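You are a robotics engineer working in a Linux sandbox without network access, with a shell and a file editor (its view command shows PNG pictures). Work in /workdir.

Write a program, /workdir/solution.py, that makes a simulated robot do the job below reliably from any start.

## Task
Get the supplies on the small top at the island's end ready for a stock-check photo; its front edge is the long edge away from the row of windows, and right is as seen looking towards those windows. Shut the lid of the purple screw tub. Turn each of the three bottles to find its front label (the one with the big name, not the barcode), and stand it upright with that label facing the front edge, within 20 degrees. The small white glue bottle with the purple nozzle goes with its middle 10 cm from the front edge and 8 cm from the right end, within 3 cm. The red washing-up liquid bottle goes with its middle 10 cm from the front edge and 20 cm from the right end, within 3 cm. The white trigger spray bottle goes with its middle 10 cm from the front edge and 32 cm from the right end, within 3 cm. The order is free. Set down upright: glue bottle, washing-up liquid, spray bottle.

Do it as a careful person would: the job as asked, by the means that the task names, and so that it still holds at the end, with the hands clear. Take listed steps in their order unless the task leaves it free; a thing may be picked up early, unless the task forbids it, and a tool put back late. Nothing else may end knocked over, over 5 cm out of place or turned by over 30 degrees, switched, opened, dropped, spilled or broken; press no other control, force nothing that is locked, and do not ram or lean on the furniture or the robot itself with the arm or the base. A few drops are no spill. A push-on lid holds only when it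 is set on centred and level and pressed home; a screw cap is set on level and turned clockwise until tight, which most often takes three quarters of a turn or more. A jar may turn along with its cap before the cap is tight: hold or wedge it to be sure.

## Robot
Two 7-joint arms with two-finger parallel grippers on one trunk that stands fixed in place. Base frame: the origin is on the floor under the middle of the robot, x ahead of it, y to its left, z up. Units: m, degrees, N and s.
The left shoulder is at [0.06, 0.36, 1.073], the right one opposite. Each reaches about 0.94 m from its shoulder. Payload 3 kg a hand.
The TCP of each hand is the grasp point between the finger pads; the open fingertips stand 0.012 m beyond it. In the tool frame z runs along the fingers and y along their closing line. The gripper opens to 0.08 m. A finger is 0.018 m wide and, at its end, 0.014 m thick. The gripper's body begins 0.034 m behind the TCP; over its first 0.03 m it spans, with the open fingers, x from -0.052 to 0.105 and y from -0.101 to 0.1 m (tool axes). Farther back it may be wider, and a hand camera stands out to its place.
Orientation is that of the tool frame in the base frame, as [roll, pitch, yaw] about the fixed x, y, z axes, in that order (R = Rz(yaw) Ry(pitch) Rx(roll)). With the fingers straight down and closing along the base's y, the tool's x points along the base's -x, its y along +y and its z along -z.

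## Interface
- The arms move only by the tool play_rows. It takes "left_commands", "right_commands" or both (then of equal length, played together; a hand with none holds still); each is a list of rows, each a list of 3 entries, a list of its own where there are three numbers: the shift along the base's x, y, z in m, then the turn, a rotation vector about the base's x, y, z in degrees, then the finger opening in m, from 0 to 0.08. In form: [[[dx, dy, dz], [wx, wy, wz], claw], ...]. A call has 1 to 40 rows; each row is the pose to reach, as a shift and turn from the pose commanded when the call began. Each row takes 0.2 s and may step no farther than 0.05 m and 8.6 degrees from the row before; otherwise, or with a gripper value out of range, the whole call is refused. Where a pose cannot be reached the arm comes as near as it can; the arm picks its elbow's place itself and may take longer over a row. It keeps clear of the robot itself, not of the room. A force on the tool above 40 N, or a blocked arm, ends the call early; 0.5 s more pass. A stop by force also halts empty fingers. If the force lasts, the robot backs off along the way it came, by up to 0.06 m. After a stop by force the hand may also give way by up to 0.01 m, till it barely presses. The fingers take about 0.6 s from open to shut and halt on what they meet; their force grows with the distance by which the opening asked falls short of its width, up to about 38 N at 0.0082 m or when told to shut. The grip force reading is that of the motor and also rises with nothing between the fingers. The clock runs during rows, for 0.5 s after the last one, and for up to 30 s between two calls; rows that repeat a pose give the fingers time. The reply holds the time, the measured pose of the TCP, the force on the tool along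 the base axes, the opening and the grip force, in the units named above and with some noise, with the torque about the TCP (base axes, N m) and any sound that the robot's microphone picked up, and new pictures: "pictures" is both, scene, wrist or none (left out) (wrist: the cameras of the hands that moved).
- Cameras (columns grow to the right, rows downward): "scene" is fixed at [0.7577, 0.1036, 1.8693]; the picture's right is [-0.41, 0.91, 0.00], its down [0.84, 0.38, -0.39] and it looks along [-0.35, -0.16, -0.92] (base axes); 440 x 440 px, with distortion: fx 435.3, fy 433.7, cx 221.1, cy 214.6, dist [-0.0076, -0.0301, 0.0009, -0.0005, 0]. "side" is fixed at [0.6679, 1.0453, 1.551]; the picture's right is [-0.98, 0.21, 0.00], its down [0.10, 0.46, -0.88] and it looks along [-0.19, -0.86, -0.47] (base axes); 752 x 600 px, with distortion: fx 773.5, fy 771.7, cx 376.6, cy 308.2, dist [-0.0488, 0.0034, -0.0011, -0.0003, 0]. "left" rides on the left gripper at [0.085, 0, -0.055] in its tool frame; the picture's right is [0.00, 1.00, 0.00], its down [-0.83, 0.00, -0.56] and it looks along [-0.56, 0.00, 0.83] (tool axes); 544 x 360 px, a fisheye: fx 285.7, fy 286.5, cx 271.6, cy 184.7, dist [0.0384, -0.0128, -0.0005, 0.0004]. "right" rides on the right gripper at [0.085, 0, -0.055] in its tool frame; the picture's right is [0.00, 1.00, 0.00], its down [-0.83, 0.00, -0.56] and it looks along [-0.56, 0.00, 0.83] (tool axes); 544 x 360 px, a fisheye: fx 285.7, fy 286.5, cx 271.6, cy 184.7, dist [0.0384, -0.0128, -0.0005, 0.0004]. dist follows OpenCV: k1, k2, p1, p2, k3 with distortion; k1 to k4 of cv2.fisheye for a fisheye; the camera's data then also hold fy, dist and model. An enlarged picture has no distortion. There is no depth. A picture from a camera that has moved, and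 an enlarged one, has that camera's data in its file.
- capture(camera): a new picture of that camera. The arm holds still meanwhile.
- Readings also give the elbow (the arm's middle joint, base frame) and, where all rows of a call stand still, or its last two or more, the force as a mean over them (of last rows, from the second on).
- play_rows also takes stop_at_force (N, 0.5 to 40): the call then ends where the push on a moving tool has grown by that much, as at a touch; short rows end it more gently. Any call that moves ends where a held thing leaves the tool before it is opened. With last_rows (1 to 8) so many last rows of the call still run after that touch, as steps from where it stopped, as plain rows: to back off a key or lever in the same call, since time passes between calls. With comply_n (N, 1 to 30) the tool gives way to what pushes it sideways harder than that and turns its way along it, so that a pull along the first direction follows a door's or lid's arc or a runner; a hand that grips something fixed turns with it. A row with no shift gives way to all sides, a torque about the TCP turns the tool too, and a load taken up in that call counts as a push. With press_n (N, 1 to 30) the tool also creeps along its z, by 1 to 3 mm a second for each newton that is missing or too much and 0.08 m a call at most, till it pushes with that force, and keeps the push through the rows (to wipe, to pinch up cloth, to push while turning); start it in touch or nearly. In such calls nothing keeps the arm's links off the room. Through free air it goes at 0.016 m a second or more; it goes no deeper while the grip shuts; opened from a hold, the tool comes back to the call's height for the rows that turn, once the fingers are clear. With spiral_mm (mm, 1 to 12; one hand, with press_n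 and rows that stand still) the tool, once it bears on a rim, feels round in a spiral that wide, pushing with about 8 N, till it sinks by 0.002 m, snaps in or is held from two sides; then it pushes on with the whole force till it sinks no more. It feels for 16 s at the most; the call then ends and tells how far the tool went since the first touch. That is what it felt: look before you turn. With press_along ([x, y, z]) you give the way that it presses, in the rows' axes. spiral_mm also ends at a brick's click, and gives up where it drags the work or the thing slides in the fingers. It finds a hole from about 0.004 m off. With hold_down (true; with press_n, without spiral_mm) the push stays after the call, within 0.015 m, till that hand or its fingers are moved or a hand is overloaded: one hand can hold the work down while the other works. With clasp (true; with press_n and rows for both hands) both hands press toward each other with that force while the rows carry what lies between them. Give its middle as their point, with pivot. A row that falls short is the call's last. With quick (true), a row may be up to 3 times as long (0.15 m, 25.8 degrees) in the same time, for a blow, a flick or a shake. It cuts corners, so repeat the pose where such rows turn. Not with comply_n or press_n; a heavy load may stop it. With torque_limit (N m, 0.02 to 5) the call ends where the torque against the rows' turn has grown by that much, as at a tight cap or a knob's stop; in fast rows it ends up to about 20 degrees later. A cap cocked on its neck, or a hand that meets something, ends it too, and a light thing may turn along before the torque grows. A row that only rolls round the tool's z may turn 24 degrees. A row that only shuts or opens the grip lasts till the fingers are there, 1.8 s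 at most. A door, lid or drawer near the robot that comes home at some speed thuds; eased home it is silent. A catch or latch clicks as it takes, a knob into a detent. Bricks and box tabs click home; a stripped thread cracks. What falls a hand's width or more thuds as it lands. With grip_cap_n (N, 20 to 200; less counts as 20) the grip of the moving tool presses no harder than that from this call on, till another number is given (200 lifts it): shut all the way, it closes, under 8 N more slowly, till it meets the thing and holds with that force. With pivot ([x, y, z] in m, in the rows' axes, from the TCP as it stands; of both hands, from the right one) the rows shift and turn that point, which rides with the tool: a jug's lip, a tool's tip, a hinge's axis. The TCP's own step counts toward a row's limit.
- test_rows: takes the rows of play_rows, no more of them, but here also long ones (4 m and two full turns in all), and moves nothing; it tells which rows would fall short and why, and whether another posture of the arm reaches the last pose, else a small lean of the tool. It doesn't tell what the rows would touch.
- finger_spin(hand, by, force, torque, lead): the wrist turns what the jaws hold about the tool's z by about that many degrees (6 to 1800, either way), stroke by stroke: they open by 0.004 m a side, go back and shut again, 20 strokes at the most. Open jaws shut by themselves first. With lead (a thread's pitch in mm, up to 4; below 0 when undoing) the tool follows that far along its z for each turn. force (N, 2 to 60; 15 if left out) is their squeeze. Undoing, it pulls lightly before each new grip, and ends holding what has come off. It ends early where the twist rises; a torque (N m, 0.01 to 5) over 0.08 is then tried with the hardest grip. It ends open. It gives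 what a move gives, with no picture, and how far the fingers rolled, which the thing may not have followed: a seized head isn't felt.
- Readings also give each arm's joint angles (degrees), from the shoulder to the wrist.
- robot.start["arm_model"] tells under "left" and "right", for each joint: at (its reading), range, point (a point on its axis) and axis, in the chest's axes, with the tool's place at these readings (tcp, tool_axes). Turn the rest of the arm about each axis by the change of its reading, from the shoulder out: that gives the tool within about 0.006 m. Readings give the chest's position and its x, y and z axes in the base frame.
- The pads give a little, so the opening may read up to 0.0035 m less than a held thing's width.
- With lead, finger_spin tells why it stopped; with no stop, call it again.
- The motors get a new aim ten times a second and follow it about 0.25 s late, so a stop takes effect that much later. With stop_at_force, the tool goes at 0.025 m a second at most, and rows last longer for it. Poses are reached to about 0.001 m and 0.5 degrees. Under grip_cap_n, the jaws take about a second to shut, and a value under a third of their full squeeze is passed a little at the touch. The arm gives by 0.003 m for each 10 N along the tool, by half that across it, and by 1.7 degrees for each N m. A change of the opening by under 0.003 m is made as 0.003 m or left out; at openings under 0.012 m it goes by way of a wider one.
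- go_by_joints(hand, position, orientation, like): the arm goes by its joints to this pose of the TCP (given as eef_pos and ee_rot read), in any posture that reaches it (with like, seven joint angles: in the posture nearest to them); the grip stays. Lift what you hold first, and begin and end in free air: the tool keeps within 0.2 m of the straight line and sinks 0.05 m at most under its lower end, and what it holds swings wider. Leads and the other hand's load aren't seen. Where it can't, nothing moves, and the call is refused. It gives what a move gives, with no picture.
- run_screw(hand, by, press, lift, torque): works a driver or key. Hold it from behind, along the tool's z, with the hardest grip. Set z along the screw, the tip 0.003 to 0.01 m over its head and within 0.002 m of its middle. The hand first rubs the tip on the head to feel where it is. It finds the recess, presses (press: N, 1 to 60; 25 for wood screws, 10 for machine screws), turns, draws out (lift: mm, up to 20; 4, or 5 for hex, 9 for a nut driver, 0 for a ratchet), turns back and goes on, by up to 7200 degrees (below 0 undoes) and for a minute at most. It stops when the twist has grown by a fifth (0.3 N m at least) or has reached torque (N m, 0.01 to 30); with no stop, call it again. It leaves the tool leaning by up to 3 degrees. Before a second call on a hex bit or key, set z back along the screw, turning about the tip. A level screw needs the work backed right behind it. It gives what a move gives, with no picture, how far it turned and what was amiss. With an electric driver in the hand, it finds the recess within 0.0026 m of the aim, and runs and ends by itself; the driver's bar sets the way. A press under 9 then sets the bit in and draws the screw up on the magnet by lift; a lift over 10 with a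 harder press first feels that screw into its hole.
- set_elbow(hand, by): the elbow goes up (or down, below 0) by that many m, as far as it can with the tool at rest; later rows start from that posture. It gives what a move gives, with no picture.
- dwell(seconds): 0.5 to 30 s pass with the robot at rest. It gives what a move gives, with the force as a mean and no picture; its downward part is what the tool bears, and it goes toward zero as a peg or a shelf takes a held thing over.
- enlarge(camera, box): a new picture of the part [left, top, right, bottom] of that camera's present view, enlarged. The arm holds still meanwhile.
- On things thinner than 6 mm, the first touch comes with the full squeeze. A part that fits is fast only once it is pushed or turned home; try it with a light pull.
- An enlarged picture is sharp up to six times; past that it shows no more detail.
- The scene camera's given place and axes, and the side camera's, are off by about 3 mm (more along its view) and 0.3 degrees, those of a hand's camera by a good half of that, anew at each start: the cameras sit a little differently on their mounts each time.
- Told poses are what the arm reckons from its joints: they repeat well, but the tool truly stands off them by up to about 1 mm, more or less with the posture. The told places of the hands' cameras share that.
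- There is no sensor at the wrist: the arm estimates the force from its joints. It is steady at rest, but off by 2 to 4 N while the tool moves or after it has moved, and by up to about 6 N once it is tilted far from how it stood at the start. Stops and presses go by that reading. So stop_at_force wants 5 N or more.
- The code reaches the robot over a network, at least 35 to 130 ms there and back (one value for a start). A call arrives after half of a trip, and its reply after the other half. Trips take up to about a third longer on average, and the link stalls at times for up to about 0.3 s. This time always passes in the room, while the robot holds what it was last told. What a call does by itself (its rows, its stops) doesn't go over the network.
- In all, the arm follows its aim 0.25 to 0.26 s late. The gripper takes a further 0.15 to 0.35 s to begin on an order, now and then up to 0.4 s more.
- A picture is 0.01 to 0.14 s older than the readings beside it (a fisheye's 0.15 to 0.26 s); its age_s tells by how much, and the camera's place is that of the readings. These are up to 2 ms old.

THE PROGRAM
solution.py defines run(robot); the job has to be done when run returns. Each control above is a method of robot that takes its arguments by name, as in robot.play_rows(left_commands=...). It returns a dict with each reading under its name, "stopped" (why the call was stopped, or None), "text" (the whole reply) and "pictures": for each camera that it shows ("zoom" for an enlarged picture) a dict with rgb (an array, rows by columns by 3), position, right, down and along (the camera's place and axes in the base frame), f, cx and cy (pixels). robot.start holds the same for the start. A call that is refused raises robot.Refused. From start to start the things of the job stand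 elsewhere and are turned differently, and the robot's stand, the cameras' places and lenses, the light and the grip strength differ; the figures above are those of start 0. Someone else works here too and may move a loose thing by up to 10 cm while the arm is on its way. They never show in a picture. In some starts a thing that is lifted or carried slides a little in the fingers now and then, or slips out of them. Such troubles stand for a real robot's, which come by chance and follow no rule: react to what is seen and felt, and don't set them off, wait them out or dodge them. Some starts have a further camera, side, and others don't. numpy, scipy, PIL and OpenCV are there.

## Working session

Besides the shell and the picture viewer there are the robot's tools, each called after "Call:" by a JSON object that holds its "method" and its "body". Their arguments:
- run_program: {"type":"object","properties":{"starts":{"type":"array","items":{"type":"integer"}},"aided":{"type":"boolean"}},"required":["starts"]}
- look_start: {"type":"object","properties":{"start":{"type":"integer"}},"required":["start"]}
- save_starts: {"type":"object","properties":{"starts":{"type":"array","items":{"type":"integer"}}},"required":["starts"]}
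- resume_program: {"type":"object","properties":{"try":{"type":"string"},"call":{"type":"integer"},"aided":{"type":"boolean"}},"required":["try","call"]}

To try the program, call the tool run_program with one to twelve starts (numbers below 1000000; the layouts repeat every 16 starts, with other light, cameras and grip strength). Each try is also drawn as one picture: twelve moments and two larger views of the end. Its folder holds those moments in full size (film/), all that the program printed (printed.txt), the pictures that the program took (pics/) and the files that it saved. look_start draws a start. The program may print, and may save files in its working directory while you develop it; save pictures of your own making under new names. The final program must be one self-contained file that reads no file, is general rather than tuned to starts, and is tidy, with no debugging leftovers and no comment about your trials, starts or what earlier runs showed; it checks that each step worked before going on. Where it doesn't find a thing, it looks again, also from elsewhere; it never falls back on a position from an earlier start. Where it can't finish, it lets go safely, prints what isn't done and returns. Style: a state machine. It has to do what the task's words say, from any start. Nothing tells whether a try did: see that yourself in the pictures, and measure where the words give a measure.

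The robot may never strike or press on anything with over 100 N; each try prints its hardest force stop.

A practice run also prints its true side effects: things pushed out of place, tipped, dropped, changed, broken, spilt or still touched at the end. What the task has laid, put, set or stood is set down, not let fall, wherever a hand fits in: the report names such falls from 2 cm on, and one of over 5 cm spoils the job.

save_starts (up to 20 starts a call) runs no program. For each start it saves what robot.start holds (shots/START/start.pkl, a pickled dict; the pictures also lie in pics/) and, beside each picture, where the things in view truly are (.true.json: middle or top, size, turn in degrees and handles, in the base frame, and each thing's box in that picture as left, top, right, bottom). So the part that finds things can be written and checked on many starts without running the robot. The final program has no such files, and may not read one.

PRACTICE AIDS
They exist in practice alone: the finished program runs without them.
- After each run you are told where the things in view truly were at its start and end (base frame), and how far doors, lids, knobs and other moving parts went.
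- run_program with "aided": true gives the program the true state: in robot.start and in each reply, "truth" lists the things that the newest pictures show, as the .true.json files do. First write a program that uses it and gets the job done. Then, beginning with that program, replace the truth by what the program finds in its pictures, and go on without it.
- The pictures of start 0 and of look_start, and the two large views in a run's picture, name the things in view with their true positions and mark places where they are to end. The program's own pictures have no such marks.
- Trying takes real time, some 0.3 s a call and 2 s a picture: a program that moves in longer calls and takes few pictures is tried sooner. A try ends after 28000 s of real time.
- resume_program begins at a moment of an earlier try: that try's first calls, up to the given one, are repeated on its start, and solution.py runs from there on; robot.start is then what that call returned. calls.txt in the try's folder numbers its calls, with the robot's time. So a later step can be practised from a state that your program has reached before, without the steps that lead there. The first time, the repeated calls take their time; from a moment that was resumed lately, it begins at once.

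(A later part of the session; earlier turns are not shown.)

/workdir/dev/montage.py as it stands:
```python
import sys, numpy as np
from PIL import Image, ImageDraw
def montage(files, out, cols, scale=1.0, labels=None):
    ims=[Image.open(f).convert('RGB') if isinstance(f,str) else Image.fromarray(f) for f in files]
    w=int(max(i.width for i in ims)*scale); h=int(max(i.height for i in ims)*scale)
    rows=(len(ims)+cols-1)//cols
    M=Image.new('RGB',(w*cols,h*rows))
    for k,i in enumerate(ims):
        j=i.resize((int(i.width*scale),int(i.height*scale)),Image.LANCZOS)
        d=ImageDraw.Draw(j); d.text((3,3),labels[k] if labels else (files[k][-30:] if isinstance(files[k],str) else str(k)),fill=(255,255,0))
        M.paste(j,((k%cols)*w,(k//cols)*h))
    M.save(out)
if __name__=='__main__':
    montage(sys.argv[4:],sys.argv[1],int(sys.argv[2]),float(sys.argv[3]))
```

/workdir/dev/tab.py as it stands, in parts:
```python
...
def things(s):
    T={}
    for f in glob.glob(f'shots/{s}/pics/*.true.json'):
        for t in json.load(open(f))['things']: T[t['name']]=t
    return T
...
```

```bash
cd /workdir; python3 dev/tab.py | tail -32 | cut -c1-200 | grep top; python3 - <<'E'
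import pickle,numpy as np
for s in range(32):
    d=pickle.load(open(f'shots/{s}/start.pkl','rb'))
    o=f'{s:2d} '
    for c in ['scene','side','left']:
        p=d['pictures'].get(c)
        if p is None: o+=' none'; continue
        o+=f" {c} {np.round(p['position'],2)} f{p['f']:.0f} {p['rgb'].shape[:2]}"
    print(o)
E
python3 dev/montage.py view/scene_all2.png 4 0.9 $(for i in $(seq 16 31); do echo shots/$i/pics/000_scene.png; done)
```

```text
 16 top [0.519, -0.032, 0.87] [0.52, 0.24] -135.0 cams scrilesi sh1.073|  0.178  0.091   124 |  0.037  0.074    96 | -0.103  0.093   120 | -0.229 -0.049     0 | lid 105.0 set()
 17 top [0.554, -0.068, 0.87] [0.52, 0.24] -135.0 cams scrilesi sh1.073|  0.141  0.062    81 |  0.030  0.070  -160 | -0.083  0.079   120 | -0.219 -0.049     0 | lid 105.0 set()
 18 top [0.49, 0.394, 0.87] [0.52, 0.24] -90.0 cams scrilesi sh1.073|  0.209  0.071   168 |  0.066  0.069    81 | -0.089  0.074   120 | -0.186 -0.077     0 | lid 105.0 set()
 19 top [0.59, -0.032, 0.87] [0.52, 0.24] -135.0 cams scrilesi sh1.073|  0.206  0.057    74 |  0.066  0.071   -51 | -0.074  0.088   120 | -0.186 -0.029     0 | lid 105.0 set()
 20 top [0.554, -0.068, 0.87] [0.52, 0.24] -135.0 cams scrilesi sh1.073|  0.243  0.074  -175 |  0.050  0.084    31 | -0.135  0.071   120 | -0.224 -0.050     0 | lid 105.0 set()
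 21 top [0.484, -0.068, 0.87] [0.52, 0.24] -135.0 cams scrilesi sh1.073|  0.212  0.061  -164 |  0.064  0.063    10 | -0.109  0.049   120 | -0.186 -0.087     0 | lid 105.0 set()
 22 top [0.59, -0.103, 0.87] [0.52, 0.24] -135.0 cams scrilesi sh1.073|  0.093  0.087    87 | -0.020  0.093   108 | -0.148  0.092   120 | -0.238 -0.050     0 | lid 105.0 set()
 23 top [0.59, -0.032, 0.87] [0.52, 0.24] -135.0 cams scrilesi sh1.073|  0.250  0.042  -172 |  0.101  0.054  -165 | -0.100  0.061   120 | -0.185 -0.085     0 | lid 105.0 set()
 24 top [0.484, -0.068, 0.87] [0.52, 0.24] -135.0 cams scrilesi sh1.073|  0.110  0.074    -9 | -0.054  0.054   -68 | -0.206  0.075   120 | -0.245 -0.050     0 | lid 105.0 set()
 25 top [0.44, 0.294, 0.87] [0.52, 0.24] -90.0 cams scrilesi sh1.073|  0.234  0.069  -111 |  0.031  0.077    -4 | -0.134  0.068   120 | -0.245 -0.050     0 | lid 105.0 set()
 26 top [0.554, -0.068, 0.87] [0.52, 0.24] -135.0 cams scrilesi sh1.073|  0.233  0.069   -22 |  0.045  0.076  -117 | -0.140  0.083   120 | -0.241 -0.050     0 | lid 105.0 set()
 27 top [0.484, -0.068, 0.87] [0.52, 0.24] -135.0 cams scrilesi sh1.073|  0.240  0.042    -2 |  0.093  0.027    72 | -0.117  0.051   120 | -0.186 -0.090     0 | lid 105.0 set()
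 28 top [0.59, -0.032, 0.87] [0.52, 0.24] -135.0 cams scrilesi sh1.073|  0.250  0.067    88 |  0.135  0.063   130 | -0.100  0.076   120 | -0.226 -0.049     0 | lid 105.0 set()
 29 top [0.59, -0.032, 0.87] [0.52, 0.24] -135.0 cams scrilesi sh1.073|  0.214  0.091   106 | -0.027  0.061    47 | -0.144  0.095   120 | -0.209 -0.050     0 | lid 105.0 set()
 30 top [0.519, -0.103, 0.87] [0.52, 0.24] -135.0 cams scrilesi sh1.073|  0.163  0.076    75 | -0.007  0.100  -140 | -0.157  0.065   120 | -0.247 -0.050     0 | lid 105.0 set()
 31 top [0.59, -0.103, 0.87] [0.52, 0.24] -135.0 cams scrilesi sh1.073|  0.146  0.047    87 | -0.057  0.066   -78 | -0.239  0.072   120 | -0.243 -0.050     0 | lid 105.0 set()
 0  scene [0.76 0.1  1.87] f435 (440, 440) side [0.67 1.05 1.55] f774 (600, 752) left [0.48 0.21 1.32] f286 (360, 544)
 1  scene [0.78 0.1  1.84] f437 (440, 440) side [ 1.41 -0.75  1.39] f774 (600, 752) left [0.48 0.22 1.24] f286 (360, 544)
 2  scene [0.38 0.59 1.86] f458 (440, 440) side [ 0.65 -0.44  1.24] f695 (600, 752) left [0.26 0.51 1.26] f286 (360, 544)
 3  scene [0.77 0.14 1.87] f444 (440, 440) side [ 0.14 -0.8   1.23] f709 (600, 752) left [0.56 0.22 1.25] f286 (360, 544)
 4  scene [0.79 0.04 1.88] f450 (440, 440) side [ 1.29 -0.36  1.3 ] f748 (600, 752) left [0.41 0.18 1.31] f286 (360, 544)
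 5  scene [0.64 0.06 1.85] f445 (440, 440) side [0.24 0.72 1.34] f701 (600, 752) left [0.47 0.22 1.3 ] f286 (360, 544)
 6  scene [0.24 0.01 1.86] f435 (440, 440) side [ 0.33 -0.85  1.39] f616 (600, 752) left [0.44 0.16 1.26] f286 (360, 544)
 7  scene [ 0.97 -0.01  2.18] f600 (440, 440) side [ 1.26 -0.4   1.3 ] f774 (600, 752) left [0.56 0.2  1.28] f286 (360, 544)
 8  scene [1.52 0.44 2.17] f600 (440, 440) side [0.58 0.74 1.32] f701 (600, 752) left [0.51 0.24 1.3 ] f286 (360, 544)
 9  scene [0.59 0.49 1.86] f462 (440, 440) side [-0.15  0.88  1.33] f726 (600, 752) left [0.29 0.56 1.27] f286 (360, 544)
10  scene [0.48 0.2  1.89] f396 (440, 440) side [ 1.27 -0.32  1.35] f706 (600, 752) left [0.41 0.18 1.24] f286 (360, 544)
11  scene [0.51 0.14 1.87] f423 (440, 440) side [ 1.18 -0.3   1.26] f705 (600, 752) left [0.52 0.24 1.22] f286 (360, 544)
12  scene [0.66 0.22 1.87] f439 (440, 440) side [0.09 0.67 1.27] f591 (600, 752) left [0.46 0.18 1.3 ] f286 (360, 544)
13  scene [0.61 0.22 1.87] f481 (440, 440) side [ 1.49 -0.63  1.46] f774 (600, 752) left [0.44 0.21 1.31] f286 (360, 544)
14  scene [ 1.76 -0.21  2.  ] f600 (440, 440) side [0.29 1.09 1.26] f774 (600, 752) left [0.45 0.21 1.23] f286 (360, 544)
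15  scene [ 0.31 -0.78  1.53] f444 (440, 440) side [0.59 0.74 1.25] f680 (600, 752) left [0.47 0.18 1.28] f286 (360, 544)
16  scene [0.54 0.23 1.88] f450 (440, 440) side [ 0.12 -0.77  1.32] f660 (600, 752) left [0.39 0.19 1.26] f286 (360, 544)
17  scene [0.77 0.12 1.85] f435 (440, 440) side [ 1.19 -0.95  1.44] f774 (600, 752) left [0.47 0.24 1.28] f286 (360, 544)
18  scene [1.29 0.46 1.86] f600 (440, 440) side [ 0.86 -0.32  1.33] f633 (600, 752) left [0.3  0.47 1.23] f286 (360, 544)
19  scene [0.91 0.14 2.18] f600 (440, 440) side [ 0.08 -0.74  1.2 ] f740 (600, 752) left [0.52 0.28 1.31] f286 (360, 544)
20  scene [0.76 0.49 1.67] f506 (440, 440) side [-0.01  0.55  1.27] f774 (600, 752) left [0.37 0.16 1.32] f286 (360, 544)
21  scene [1.2  0.76 2.16] f600 (440, 440) side [0.04 1.04 1.3 ] f774 (600, 752) left [0.41 0.13 1.26] f286 (360, 544)
22  scene [ 0.71 -0.59  1.74] f394 (440, 440) side [-0.08 -0.65  1.25] f736 (600, 752) left [0.47 0.2  1.26] f286 (360, 544)
23  scene [ 1.65 -0.72  1.9 ] f600 (440, 440) side [0.08 1.07 1.27] f774 (600, 752) left [0.48 0.28 1.22] f286 (360, 544)
24  scene [0.94 0.87 1.65] f600 (440, 440) side [-0.14 -1.1   1.27] f774 (600, 752) left [0.44 0.19 1.29] f286 (360, 544)
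25  scene [0.63 0.46 1.86] f430 (440, 440) side [-0.45  1.08  1.37] f774 (600, 752) left [0.29 0.43 1.24] f286 (360, 544)
26  scene [0.62 0.11 1.91] f393 (440, 440) side [1.58 0.45 1.34] f774 (600, 752) left [0.51 0.26 1.28] f286 (360, 544)
27  scene [ 0.74 -0.01  1.88] f572 (440, 440) side [0.75 0.69 1.28] f672 (600, 752) left [0.54 0.22 1.32] f286 (360, 544)
28  scene [0.68 0.17 1.88] f414 (440, 440) side [0.16 0.65 1.41] f614 (600, 752) left [0.52 0.31 1.24] f286 (360, 544)
29  scene [0.62 0.17 1.88] f454 (440, 440) side [-0.03 -0.6   1.35] f686 (600, 752) left [0.43 0.28 1.29] f286 (360, 544)
30  scene [0.46 0.17 1.89] f422 (440, 440) side [ 1.22 -0.39  1.3 ] f706 (600, 752) left [0.44 0.2  1.3 ] f286 (360, 544)
31  scene [0.44 0.2  1.87] f354 (440, 440) side [ 0.24 -0.81  1.39] f611 (600, 752) left [0.4  0.21 1.28] f286 (360, 544)
```

View /workdir/view/scene_all2.png

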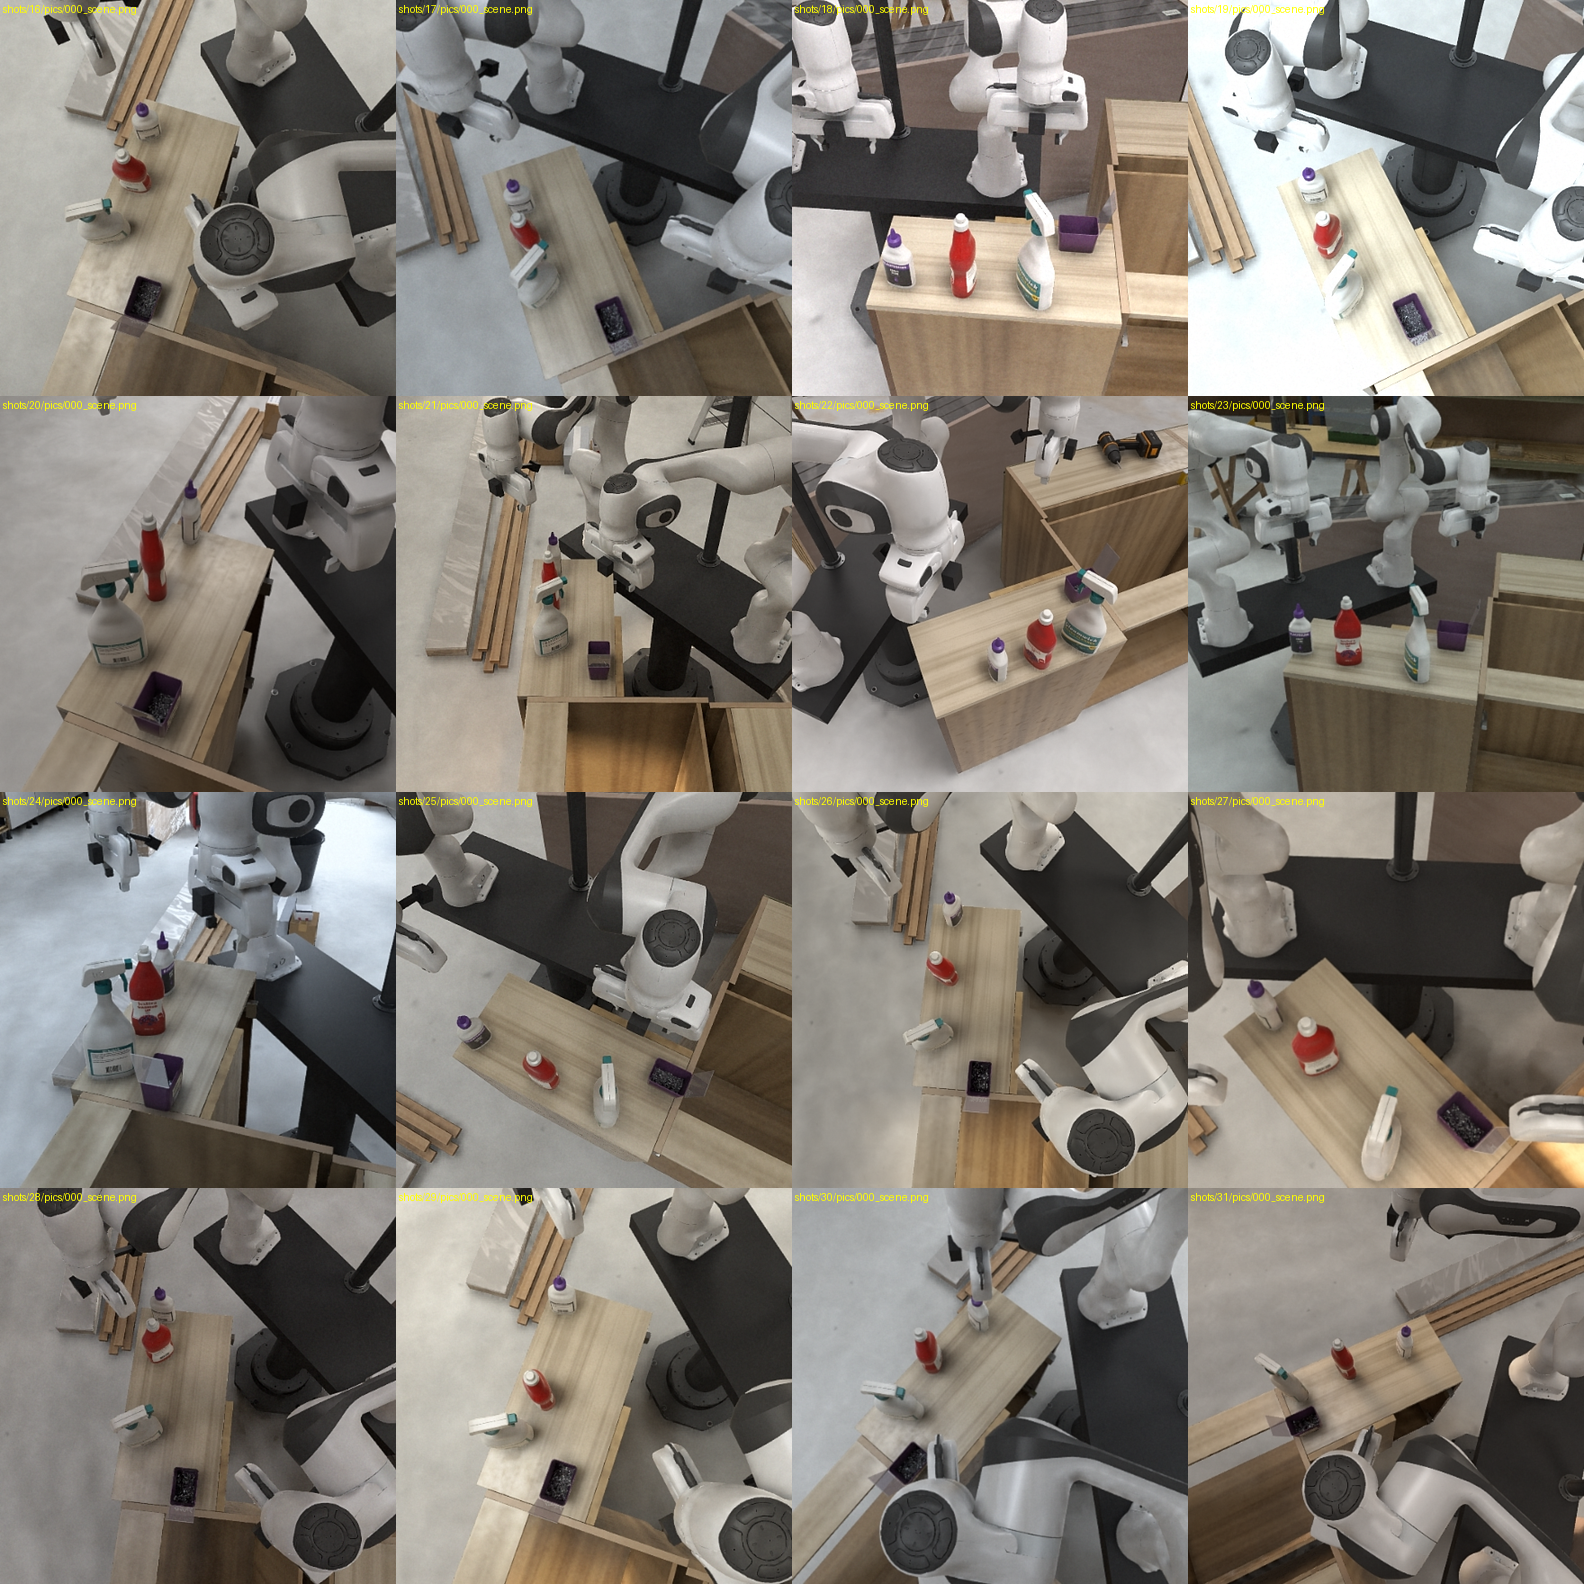

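```bash
cd /workdir
cat > dev/lib.py <<'E'
import numpy as np, cv2, pickle
from scipy.spatial.transform import Rotation as Rot
def unit(v): v=np.asarray(v,float); return v/np.linalg.norm(v)
class Cam:
    def __init__(s,p):
        s.rgb=p.get('rgb'); s.pos=np.array(p['position'],float)
        R=np.array([p['right'],p['down'],p['along']],float); U,_,V=np.linalg.svd(R); s.R=U@V
        s.f=p['f']; s.fy=p.get('fy',p['f']); s.cx=p['cx']; s.cy=p['cy']; s.model=p.get('model'); s.dist=np.array(p.get('dist',[0]*5),float)
    def project(s,P):
        Q=(np.asarray(P,float)-s.pos)@s.R.T; x,y,z=Q[...,0],Q[...,1],Q[...,2]
        if s.model=='fisheye':
            r=np.hypot(x,y)+1e-12; t=np.arctan2(r,z); k=s.dist; t2=t*t
            td=t*(1+t2*(k[0]+t2*(k[1]+t2*(k[2]+t2*k[3])))); a,b=x*td/r,y*td/r
        else:
            z=np.maximum(z,1e-6); a,b=x/z,y/z; k1,k2,p1,p2,k3=s.dist; r2=np.minimum(a*a+b*b,1.5); g=1+r2*(k1+r2*(k2+r2*k3))
            a,b=a*g+2*p1*a*b+p2*(r2+2*a*a),b*g+p1*(r2+2*b*b)+2*p2*a*b
        return np.stack([s.f*a+s.cx,s.fy*b+s.cy],-1)
    def ray(s,uv):
        uv=np.asarray(uv,float); a=(uv[...,0]-s.cx)/s.f; b=(uv[...,1]-s.cy)/s.fy
        if s.model=='fisheye':
            td=np.hypot(a,b)+1e-12; t=td.copy(); k=s.dist
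            for _ in range(8):
                t2=t*t; t=td/(1+t2*(k[0]+t2*(k[1]+t2*(k[2]+t2*k[3]))))
            d=np.stack([a/td*np.sin(t),b/td*np.sin(t),np.cos(t)],-1)
        else:
            x,y=a.copy(),b.copy(); k1,k2,p1,p2,k3=s.dist
            for _ in range(8):
                r2=x*x+y*y; g=1+r2*(k1+r2*(k2+r2*k3))
                x,y=(a-2*p1*x*y-p2*(r2+2*x*x))/g,(b-p1*(r2+2*y*y)-2*p2*x*y)/g
            d=np.stack([x,y,np.ones_like(x)],-1); d/=np.linalg.norm(d,axis=-1,keepdims=True)
        return d@s.R
    def sample(s,P,img=None):
        uv=s.project(P).astype(np.float32)
        return cv2.remap(s.rgb if img is None else img,uv[...,0],uv[...,1],cv2.INTER_LINEAR)
def toolR(heading,tilt=0.0):
    """fingers down, camera looking along heading (deg); tilt leans the fingers towards the heading"""
    return Rot.from_euler('z',heading,degrees=True).as_matrix()@Rot.from_euler('y',-tilt,degrees=True).as_matrix()@np.diag([-1.,1,-1])
class Bot:
    def __init__(s,robot):
        s.robot=robot; s.r=robot.start; s.claw={'left':s.r['left_opening'],'right':s.r['right_opening']}; s.pics=[]
    def pose(s,h):
        return np.array(s.r[h+'_eef_pos']),Rot.from_euler('xyz',s.r[h+'_ee_rot'],degrees=True).as_matrix()
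    def upd(s,r):
        s.r={**s.r,**r}; return r
    def move(s,h,p,R=None,claw=None,step=0.04,astep=8,hold=0,**kw):
        p0,R0=s.pose(h); p=np.array(p,float); R=R0 if R is None else R
        w=Rot.from_matrix(R@R0.T).as_rotvec(degrees=True)
        n=max(1,int(np.ceil(max(np.linalg.norm(p-p0)/step,np.linalg.norm(w)/astep))))
        if claw is not None: s.claw[h]=claw
        if n+hold>40:
            f=38/n; r=s.move(h,p0+(p-p0)*f,Rot.from_rotvec(w*f,degrees=True).as_matrix()@R0,claw,step,astep,0,**kw)
            if r['stopped']: return r
            return s.move(h,p,R,claw,step,astep,hold,**kw)
        rows=[[((p-p0)*k/n).tolist(),(w*k/n).tolist(),s.claw[h]] for k in list(range(1,n+1))+[n]*hold]
        r=s.upd(s.robot.play_rows(**{h+'_commands':rows},**kw))
        p1,R1=s.pose(h)
        print('move',h,np.round(p,3),'err',np.round(p1-p,4),round(np.degrees(Rot.from_matrix(R@R1.T).magnitude()),1),'q',r[h+'_joint angles'],'F',r[h+'_contact_force'],'op',r[h+'_opening'],r[h+'_finger_force'],r['stopped'] or '')
        return r
    def cap(s,c,tag=''):
        r=s.upd(s.robot.capture(camera=c)); p=r['pictures'][c]; s.pics.append((tag,c,p,r.get('truth'))); return Cam(p)
    def zoom(s,c,box,tag=''):
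        r=s.upd(s.robot.enlarge(camera=c,box=[int(b) for b in box])); p=r['pictures']['zoom']; s.pics.append((tag,'zoom',p,r.get('truth'))); return Cam(p)
    def save(s,name='pics.pkl'):
        pickle.dump(s.pics,open(name,'wb'))
def tool_for_cam(campos,target,):
    d=unit(np.array(target)-campos); heading=np.degrees(np.arctan2(d[1],d[0])); off=np.degrees(np.arccos(-d[2]))
    R=toolR(heading,off-34.0); return np.array(campos)-R@np.array([0.085,0,-0.055]),R
E
cat > dev/e1.py <<'E'
def run(robot):
    b=Bot(robot)
    print([m for m in dir(robot) if not m.startswith('_')])
    print(type(robot.start['truth']), str(robot.start['truth'])[:300])
    r=robot.test_rows(right_commands=[[[0.1,0,0],[0,0,0],0.08],[[0.3,0,0],[0,0,0],0.08],[[0,0,0],[0,0,170],0.08],[[0,0,0],[0,0,-170],0.08]])
    print({k:v for k,v in r.items() if k!='pictures'})
    r=robot.test_rows(right_commands=[[[-0.1,0,0],[0,0,0],0.08]])
    print({k:v for k,v in r.items() if k!='pictures'})
    r=b.move('left',[0.45,0.45,1.35])
    print({k:v for k,v in r.items() if k!='pictures'})
    r=b.move('right',[0.48,-0.05,1.45])
    c=b.cap('right','over')
    b.cap('scene','over')
    z=b.zoom('right',[172,60,372,260],'z'); print(z.rgb.shape,z.f,z.cx,z.cy,b.pics[-1][2].keys())
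    z=b.zoom('right',[0,0,544,360],'z'); print(z.rgb.shape,z.f,z.cx,z.cy)
    z=b.zoom('scene',[100,150,340,420],'z'); print(z.rgb.shape,z.f,z.cx,z.cy)
    print(b.r['text'])
    b.save()
E
cat dev/lib.py dev/e1.py > solution.py
```

```text
(no output)
```

Call:
{"method": "run_program", "body": {"starts": [0], "aided": true}}

```text
start 0: the program ran to its end; ended at 6 s after 9 calls; force stops 0; side effects: none; picture: runs/003_start0/film.png
truly, at the start (base frame, m): screw tub lid middle [0.687, 0.207, 0.987], turned to 105.0 degrees (shut 0.0, open 115.0); glue bottle middle [0.457, -0.222, 0.957], turned -11.0 degrees; island return top top [0.519, -0.032, 0.87], turned -135.0 degrees; washing-up liquid middle [0.545, -0.111, 0.982], turned -39.0 degrees; spray bottle middle [0.657, -0.025, 1.005], turned -15.0 degrees; spray bottle trigger middle [0.621, -0.015, 1.095], turned to -0.0 degrees (shut 0.0, open 20.0); screw tub middle [0.646, 0.165, 0.905], turned -135.0 degrees
truly, at the end (base frame, m): screw tub lid middle [0.687, 0.207, 0.987], turned to 105.0 degrees (shut 0.0, open 115.0); glue bottle middle [0.457, -0.222, 0.957], turned -11.0 degrees; island return top top [0.519, -0.032, 0.87], turned -135.0 degrees; washing-up liquid middle [0.545, -0.111, 0.982], turned -39.0 degrees; spray bottle middle [0.657, -0.025, 1.005], turned -15.0 degrees; spray bottle trigger middle [0.621, -0.015, 1.095], turned to -0.0 degrees (shut 0.0, open 20.0)
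truly, parts that move: screw tub lid turns from 0 (shut) to 115 (open) degrees: 105 at the start, 105 to 105 on the way, 105 at the end; spray bottle trigger turns from 0 (shut) to 20 (open) degrees: -0 at the start, -0 to -0 on the way, -0 at the end
2, -0.04, 0.18]\nright_opening: 0.08\nright_finger_force: 0.0\nright_joint angles: [10.6, 5.4, 5.7, 85.2, -0.5, 89.5, 16.3]\nright_elbow: [0.168, -0.3311, 1.38]\nleft joints allow a turn about the tool's z of: [270.0, -140.0]\nchest position: [-0.0001, -0.0, 1.0731]\nchest axes: [[1.0, 0.0, 0.0], [0.0, 1.0, 0.0], [0.0, 0.0, 1.0]]", 'time_s': 2.8, 'left_eef_pos': [0.4502, 0.4488, 1.3502], 'left_ee_rot': [-180.0, -0.1, 180.0], 'left_contact_force': [0.4, 0.3, 1.3], 'left_torque': [0.06, 0.04, -0.05], 'left_opening': 0.08, 'left_finger_force': 0.1, 'left_joint angles': [-0.1, -23.1, -9.0, 100.6, -3.6, 102.2, -9.2], 'left_elbow': [0.0111, 0.373, 1.3961], 'right_eef_pos': [0.6216, -0.1993, 1.2523], 'right_ee_rot': [179.9, 0.0, 180.0], 'right_contact_force': [-0.8, 0.0, -0.6], 'right_torque': [0.12, -0.04, 0.18], 'right_opening': 0.08, 'right_finger_force': 0.0, 'right_joint angles': [10.6, 5.4, 5.7, 85.2, -0.5, 89.5, 16.3], 'right_elbow': [0.168, -0.3311, 1.38], "left joints allow a turn about the tool's z of": [270.0, -140.0], 'chest position': [-0.0001, -0.0, 1.0731], 'chest axes': [[1.0, 0.0, 0.0], [0.0, 1.0, 0.0], [0.0, 0.0, 1.0]], 'truth': [{'name': 'screw tub lid', 'centre': [0.687, 0.207, 0.987], 'handles': [[0.695, 0.215, 1.03]], 'moves': 'turns', 'axis': [-0.71, 0.71, 0.0], 'pivot': [0.679, 0.198, 0.942], 'now': 105.0, 'shut_open': [0.0, 115.0]}, {'name': 'glue bottle', 'centre': [0.457, -0.222, 0.957], 'size': [0.066, 0.042, 0.175], 'yaw': -11.0, 'tilt': 0, 'foot_top_z': [0.87, 1.045]}, {'name': 'island return top', 'top':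 [0.519, -0.032, 0.87], 'size': [0.52, 0.24], 'yaw': -135.0}, {'name': 'washing-up liquid', 'centre': [0.545, -0.111, 0.982], 'size': [0.078, 0.05, 0.225], 'yaw': -39.0, 'tilt': 0, 'foot_top_z': [0.87, 1.095]}, {'name': 'spray bottle', 'centre': [0.657, -0.025, 1.005], 'size': [0.111, 0.058, 0.27], 'yaw': -15.0, 'tilt': 0, 'foot_top_z': [0.87, 1.14]}, {'name': 'spray bottle trigger', 'centre': [0.621, -0.015, 1.095], 'handles': [[0.615, -0.013, 1.09]], 'moves': 'turns', 'axis': [-0.26, -0.97, 0.0], 'pivot': [0.625, -0.016, 1.118], 'now': -0.0, 'shut_open': [0.0, 20.0]}]}
move right [ 0.48 -0.05  1.45] err [ 0.005  -0.0061 -0.0095] 0.1 q [29.7, 23.4, 13.7, 25.4, -7.2, 131.3, 37.4] F [-0.8, 1.6, -0.7] op 0.08 0.1 
(544, 544, 3) 703.8 270.5 342.8 dict_keys(['position', 'right', 'down', 'along', 'f', 'cx', 'cy', 'age_s', 'rgb'])
(544, 544, 3) 159.6 270.9 278.9
(440, 440, 3) 704.3 221.5 105.0
1.62 times; it has an f, cx and cy of its own
```

```bash
cd /workdir; ls runs/003_start0 runs/003_start0/pics; head -c 3800 runs/003_start0/printed.txt; echo; cat runs/003_start0/calls.txt | cut -c1-200; python3 dev/montage.py view/a.png 3 1.0 runs/003_start0/pics/00[1-9]*.png
```

```text
runs/003_start0:
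calls.txt
film
film.png
pics
pics.pkl
printed.txt
solution.py

runs/003_start0/pics:
000_left.json
000_left.png
000_right.json
000_right.png
000_scene.json
000_scene.png
000_side.json
000_side.png
006_right.json
006_right.png
007_scene.json
007_scene.png
008_zoom.json
008_zoom.png
009_zoom.json
009_zoom.png
010_zoom.json
010_zoom.png
['Refused', 'start']
<class 'list'> [{'name': 'screw tub lid', 'centre': [0.687, 0.207, 0.987], 'handles': [[0.695, 0.215, 1.03]], 'moves': 'turns', 'axis': [-0.71, 0.71, 0.0], 'pivot': [0.679, 0.198, 0.942], 'now': 105.0, 'shut_open': [0.0, 115.0]}, {'name': 'glue bottle', 'centre': [0.457, -0.222, 0.957], 'size': [0.066, 0.042, 0.17
{'stopped': None, 'text': 'right hand would fall short: row 2, 3, 4 (row 2: the arm is stretched; short by 0.185 m and 0.0 degrees; another posture of the arm reaches the last pose)', 'right hand would fall short': 'row 2, 3, 4 (row 2: the arm is stretched; short by 0.185 m and 0.0 degrees; another posture of the arm reaches the last pose)', 'truth': [{'name': 'screw tub lid', 'centre': [0.687, 0.207, 0.987], 'handles': [[0.695, 0.215, 1.03]], 'moves': 'turns', 'axis': [-0.71, 0.71, 0.0], 'pivot': [0.679, 0.198, 0.942], 'now': 105.0, 'shut_open': [0.0, 115.0]}, {'name': 'glue bottle', 'centre': [0.457, -0.222, 0.957], 'size': [0.066, 0.042, 0.175], 'yaw': -11.0, 'tilt': 0, 'foot_top_z': [0.87, 1.045]}, {'name': 'island return top', 'top': [0.519, -0.032, 0.87], 'size': [0.52, 0.24], 'yaw': -135.0}, {'name': 'washing-up liquid', 'centre': [0.545, -0.111, 0.982], 'size': [0.078, 0.05, 0.225], 'yaw': -39.0, 'tilt': 0, 'foot_top_z': [0.87, 1.095]}, {'name': 'spray bottle', 'centre': [0.657, -0.025, 1.005], 'size': [0.111, 0.058, 0.27], 'yaw': -15.0, 'tilt': 0, 'foot_top_z': [0.87, 1.14]}, {'name': 'spray bottle trigger',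 'centre': [0.621, -0.015, 1.095], 'handles': [[0.615, -0.013, 1.09]], 'moves': 'turns', 'axis': [-0.26, -0.97, 0.0], 'pivot': [0.625, -0.016, 1.118], 'now': -0.0, 'shut_open': [0.0, 20.0]}, {'name': 'screw tub', 'centre': [0.646, 0.165, 0.905], 'size': [0.092, 0.062, 0.07], 'yaw': -135.0, 'tilt': 0, 'foot_top_z': [0.87, 0.94]}]}
{'stopped': None, 'text': 'every row is in reach', 'every row is in reach': '', 'truth': [{'name': 'screw tub lid', 'centre': [0.687, 0.207, 0.987], 'handles': [[0.695, 0.215, 1.03]], 'moves': 'turns', 'axis': [-0.71, 0.71, 0.0], 'pivot': [0.679, 0.198, 0.942], 'now': 105.0, 'shut_open': [0.0, 115.0]}, {'name': 'glue bottle', 'centre': [0.457, -0.222, 0.957], 'size': [0.066, 0.042, 0.175], 'yaw': -11.0, 'tilt': 0, 'foot_top_z': [0.87, 1.045]}, {'name': 'island return top', 'top': [0.519, -0.032, 0.87], 'size': [0.52, 0.24], 'yaw': -135.0}, {'name': 'washing-up liquid', 'centre': [0.545, -0.111, 0.982], 'size': [0.078, 0.05, 0.225], 'yaw': -39.0, 'tilt': 0, 'foot_top_z': [0.87, 1.095]}, {'name': 'spray bottle', 'centre': [0.657, -0.025, 1.005], 'size': [0.111, 0.058, 0.27], 'yaw': -15.0, 'tilt': 0, 'foot_top_z': [0.87, 1.14]}, {'name': 'spray bottle trigger', 'centre': [0.621, -0.015, 1.095], 'handles': [[0.615, -0.013, 1.09]], 'moves': 'turns', 'axis': [-0.26, -0.97, 0.0], 'pivot': [0.625, -0.016, 1.118], 'now': -0.0, 'shut_open': [0.0, 20.0]}, {'name': 'screw tub', 'centre': [0.646, 0.165, 0.905], 'size': [0.092, 0.062, 0.07], 'yaw': -135.0, 'tilt': 0, 'foot_top_z': [0.87, 0.94]}]}
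move left [0.45 0.45 1.35] err [ 0.0002 -0.0012  0.0002] 0.1 q [-0.1, -23.1, -9.0, 100.6, -3.6, 102.2, -9.2] F [0.4, 0.3, 1.3] op 0.08 0.1 
{'stopped': None, 'text': "time_s: 2.8\nleft_eef_pos: [0.4502, 0.4488, 1.3502]\nleft_ee_rot: [-180.0, -0.1, 180.0]\nleft_contact_force: [0.4, 0.3, 1.3]\nleft_torque: [0.06, 0.04, -0.05]\nleft_opening: 0.08\nleft_finger_force: 0.1\nleft_joint angles: [-0.1, -23.1, -9.0, 100.6, -3.6, 102.2, -9.2]\nleft_elbow: [0.0111, 0.373, 1.3961]\nright_eef_pos: [0.6216, -0.1993, 1.2523]\nright_ee_rot: [179.9, 0.0, 180.0]\nright_contact_force: [-0.8, 0.0, -0.6]\nright_torque: [0.12, -0.04, 0.18]\nright_opening: 0.08\nright_finger_force: 0.0\nright_joint angles: [10.6, 5.4, 5.7, 85.2, -0.5, 89.5, 16.3]\nright_elbow: [0.168, -0.3311, 1.38]\nleft joints allow a turn
1 0.1 s test_rows
2 0.1 s test_rows
3 2.8 s play_rows
4 5.2 s play_rows
5 5.3 s capture
6 5.4 s capture
7 5.4 s enlarge
8 5.5 s enlarge
9 5.5 s enlarge
```

View /workdir/view/a.png

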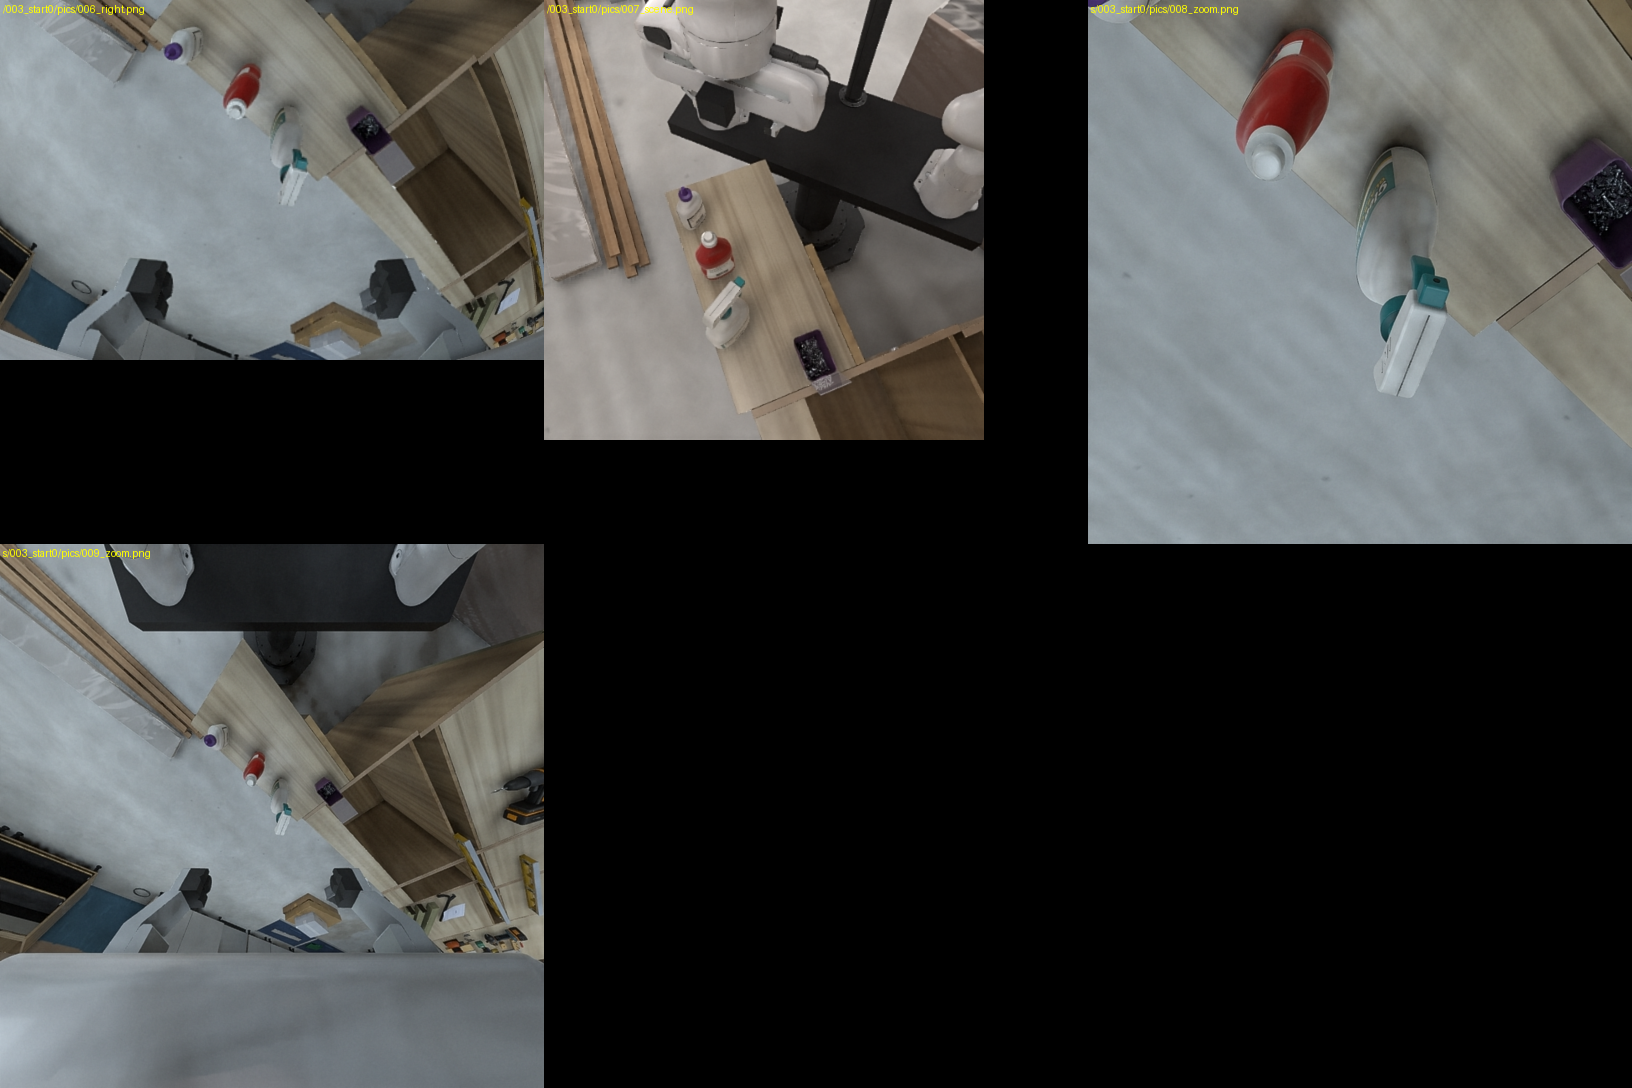

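```bash
cd /workdir
cat > dev/e2.py <<'E'
def run(robot):
    b=Bot(robot)
    T={t['name']:t for t in robot.start['truth']}
    b.move('left',[0.35,0.62,1.35]); b.move('right',[0.35,-0.55,1.35])
    for cn in ['side','scene']:
        if cn not in robot.start['pictures']: continue
        c=b.cap(cn,'full')
        for n in ['glue bottle','washing-up liquid','spray bottle','screw tub']:
            t=T[n]; p=np.array(t['centre']); h=t['size'][2]
            if n=='screw tub': p=p+[0,0,0.04]; h=0.19
            uv=c.project(p); r=0.6*h*c.f/np.linalg.norm(p-c.pos)
            try: b.zoom(cn,[uv[0]-r,uv[1]-r,uv[0]+r,uv[1]+r],n)
            except robot.Refused as e: print(e)
    pickle.dump((T,b.pics),open('pics.pkl','wb'))
E
cat dev/lib.py dev/e2.py > solution.py
```

```text
(no output)
```

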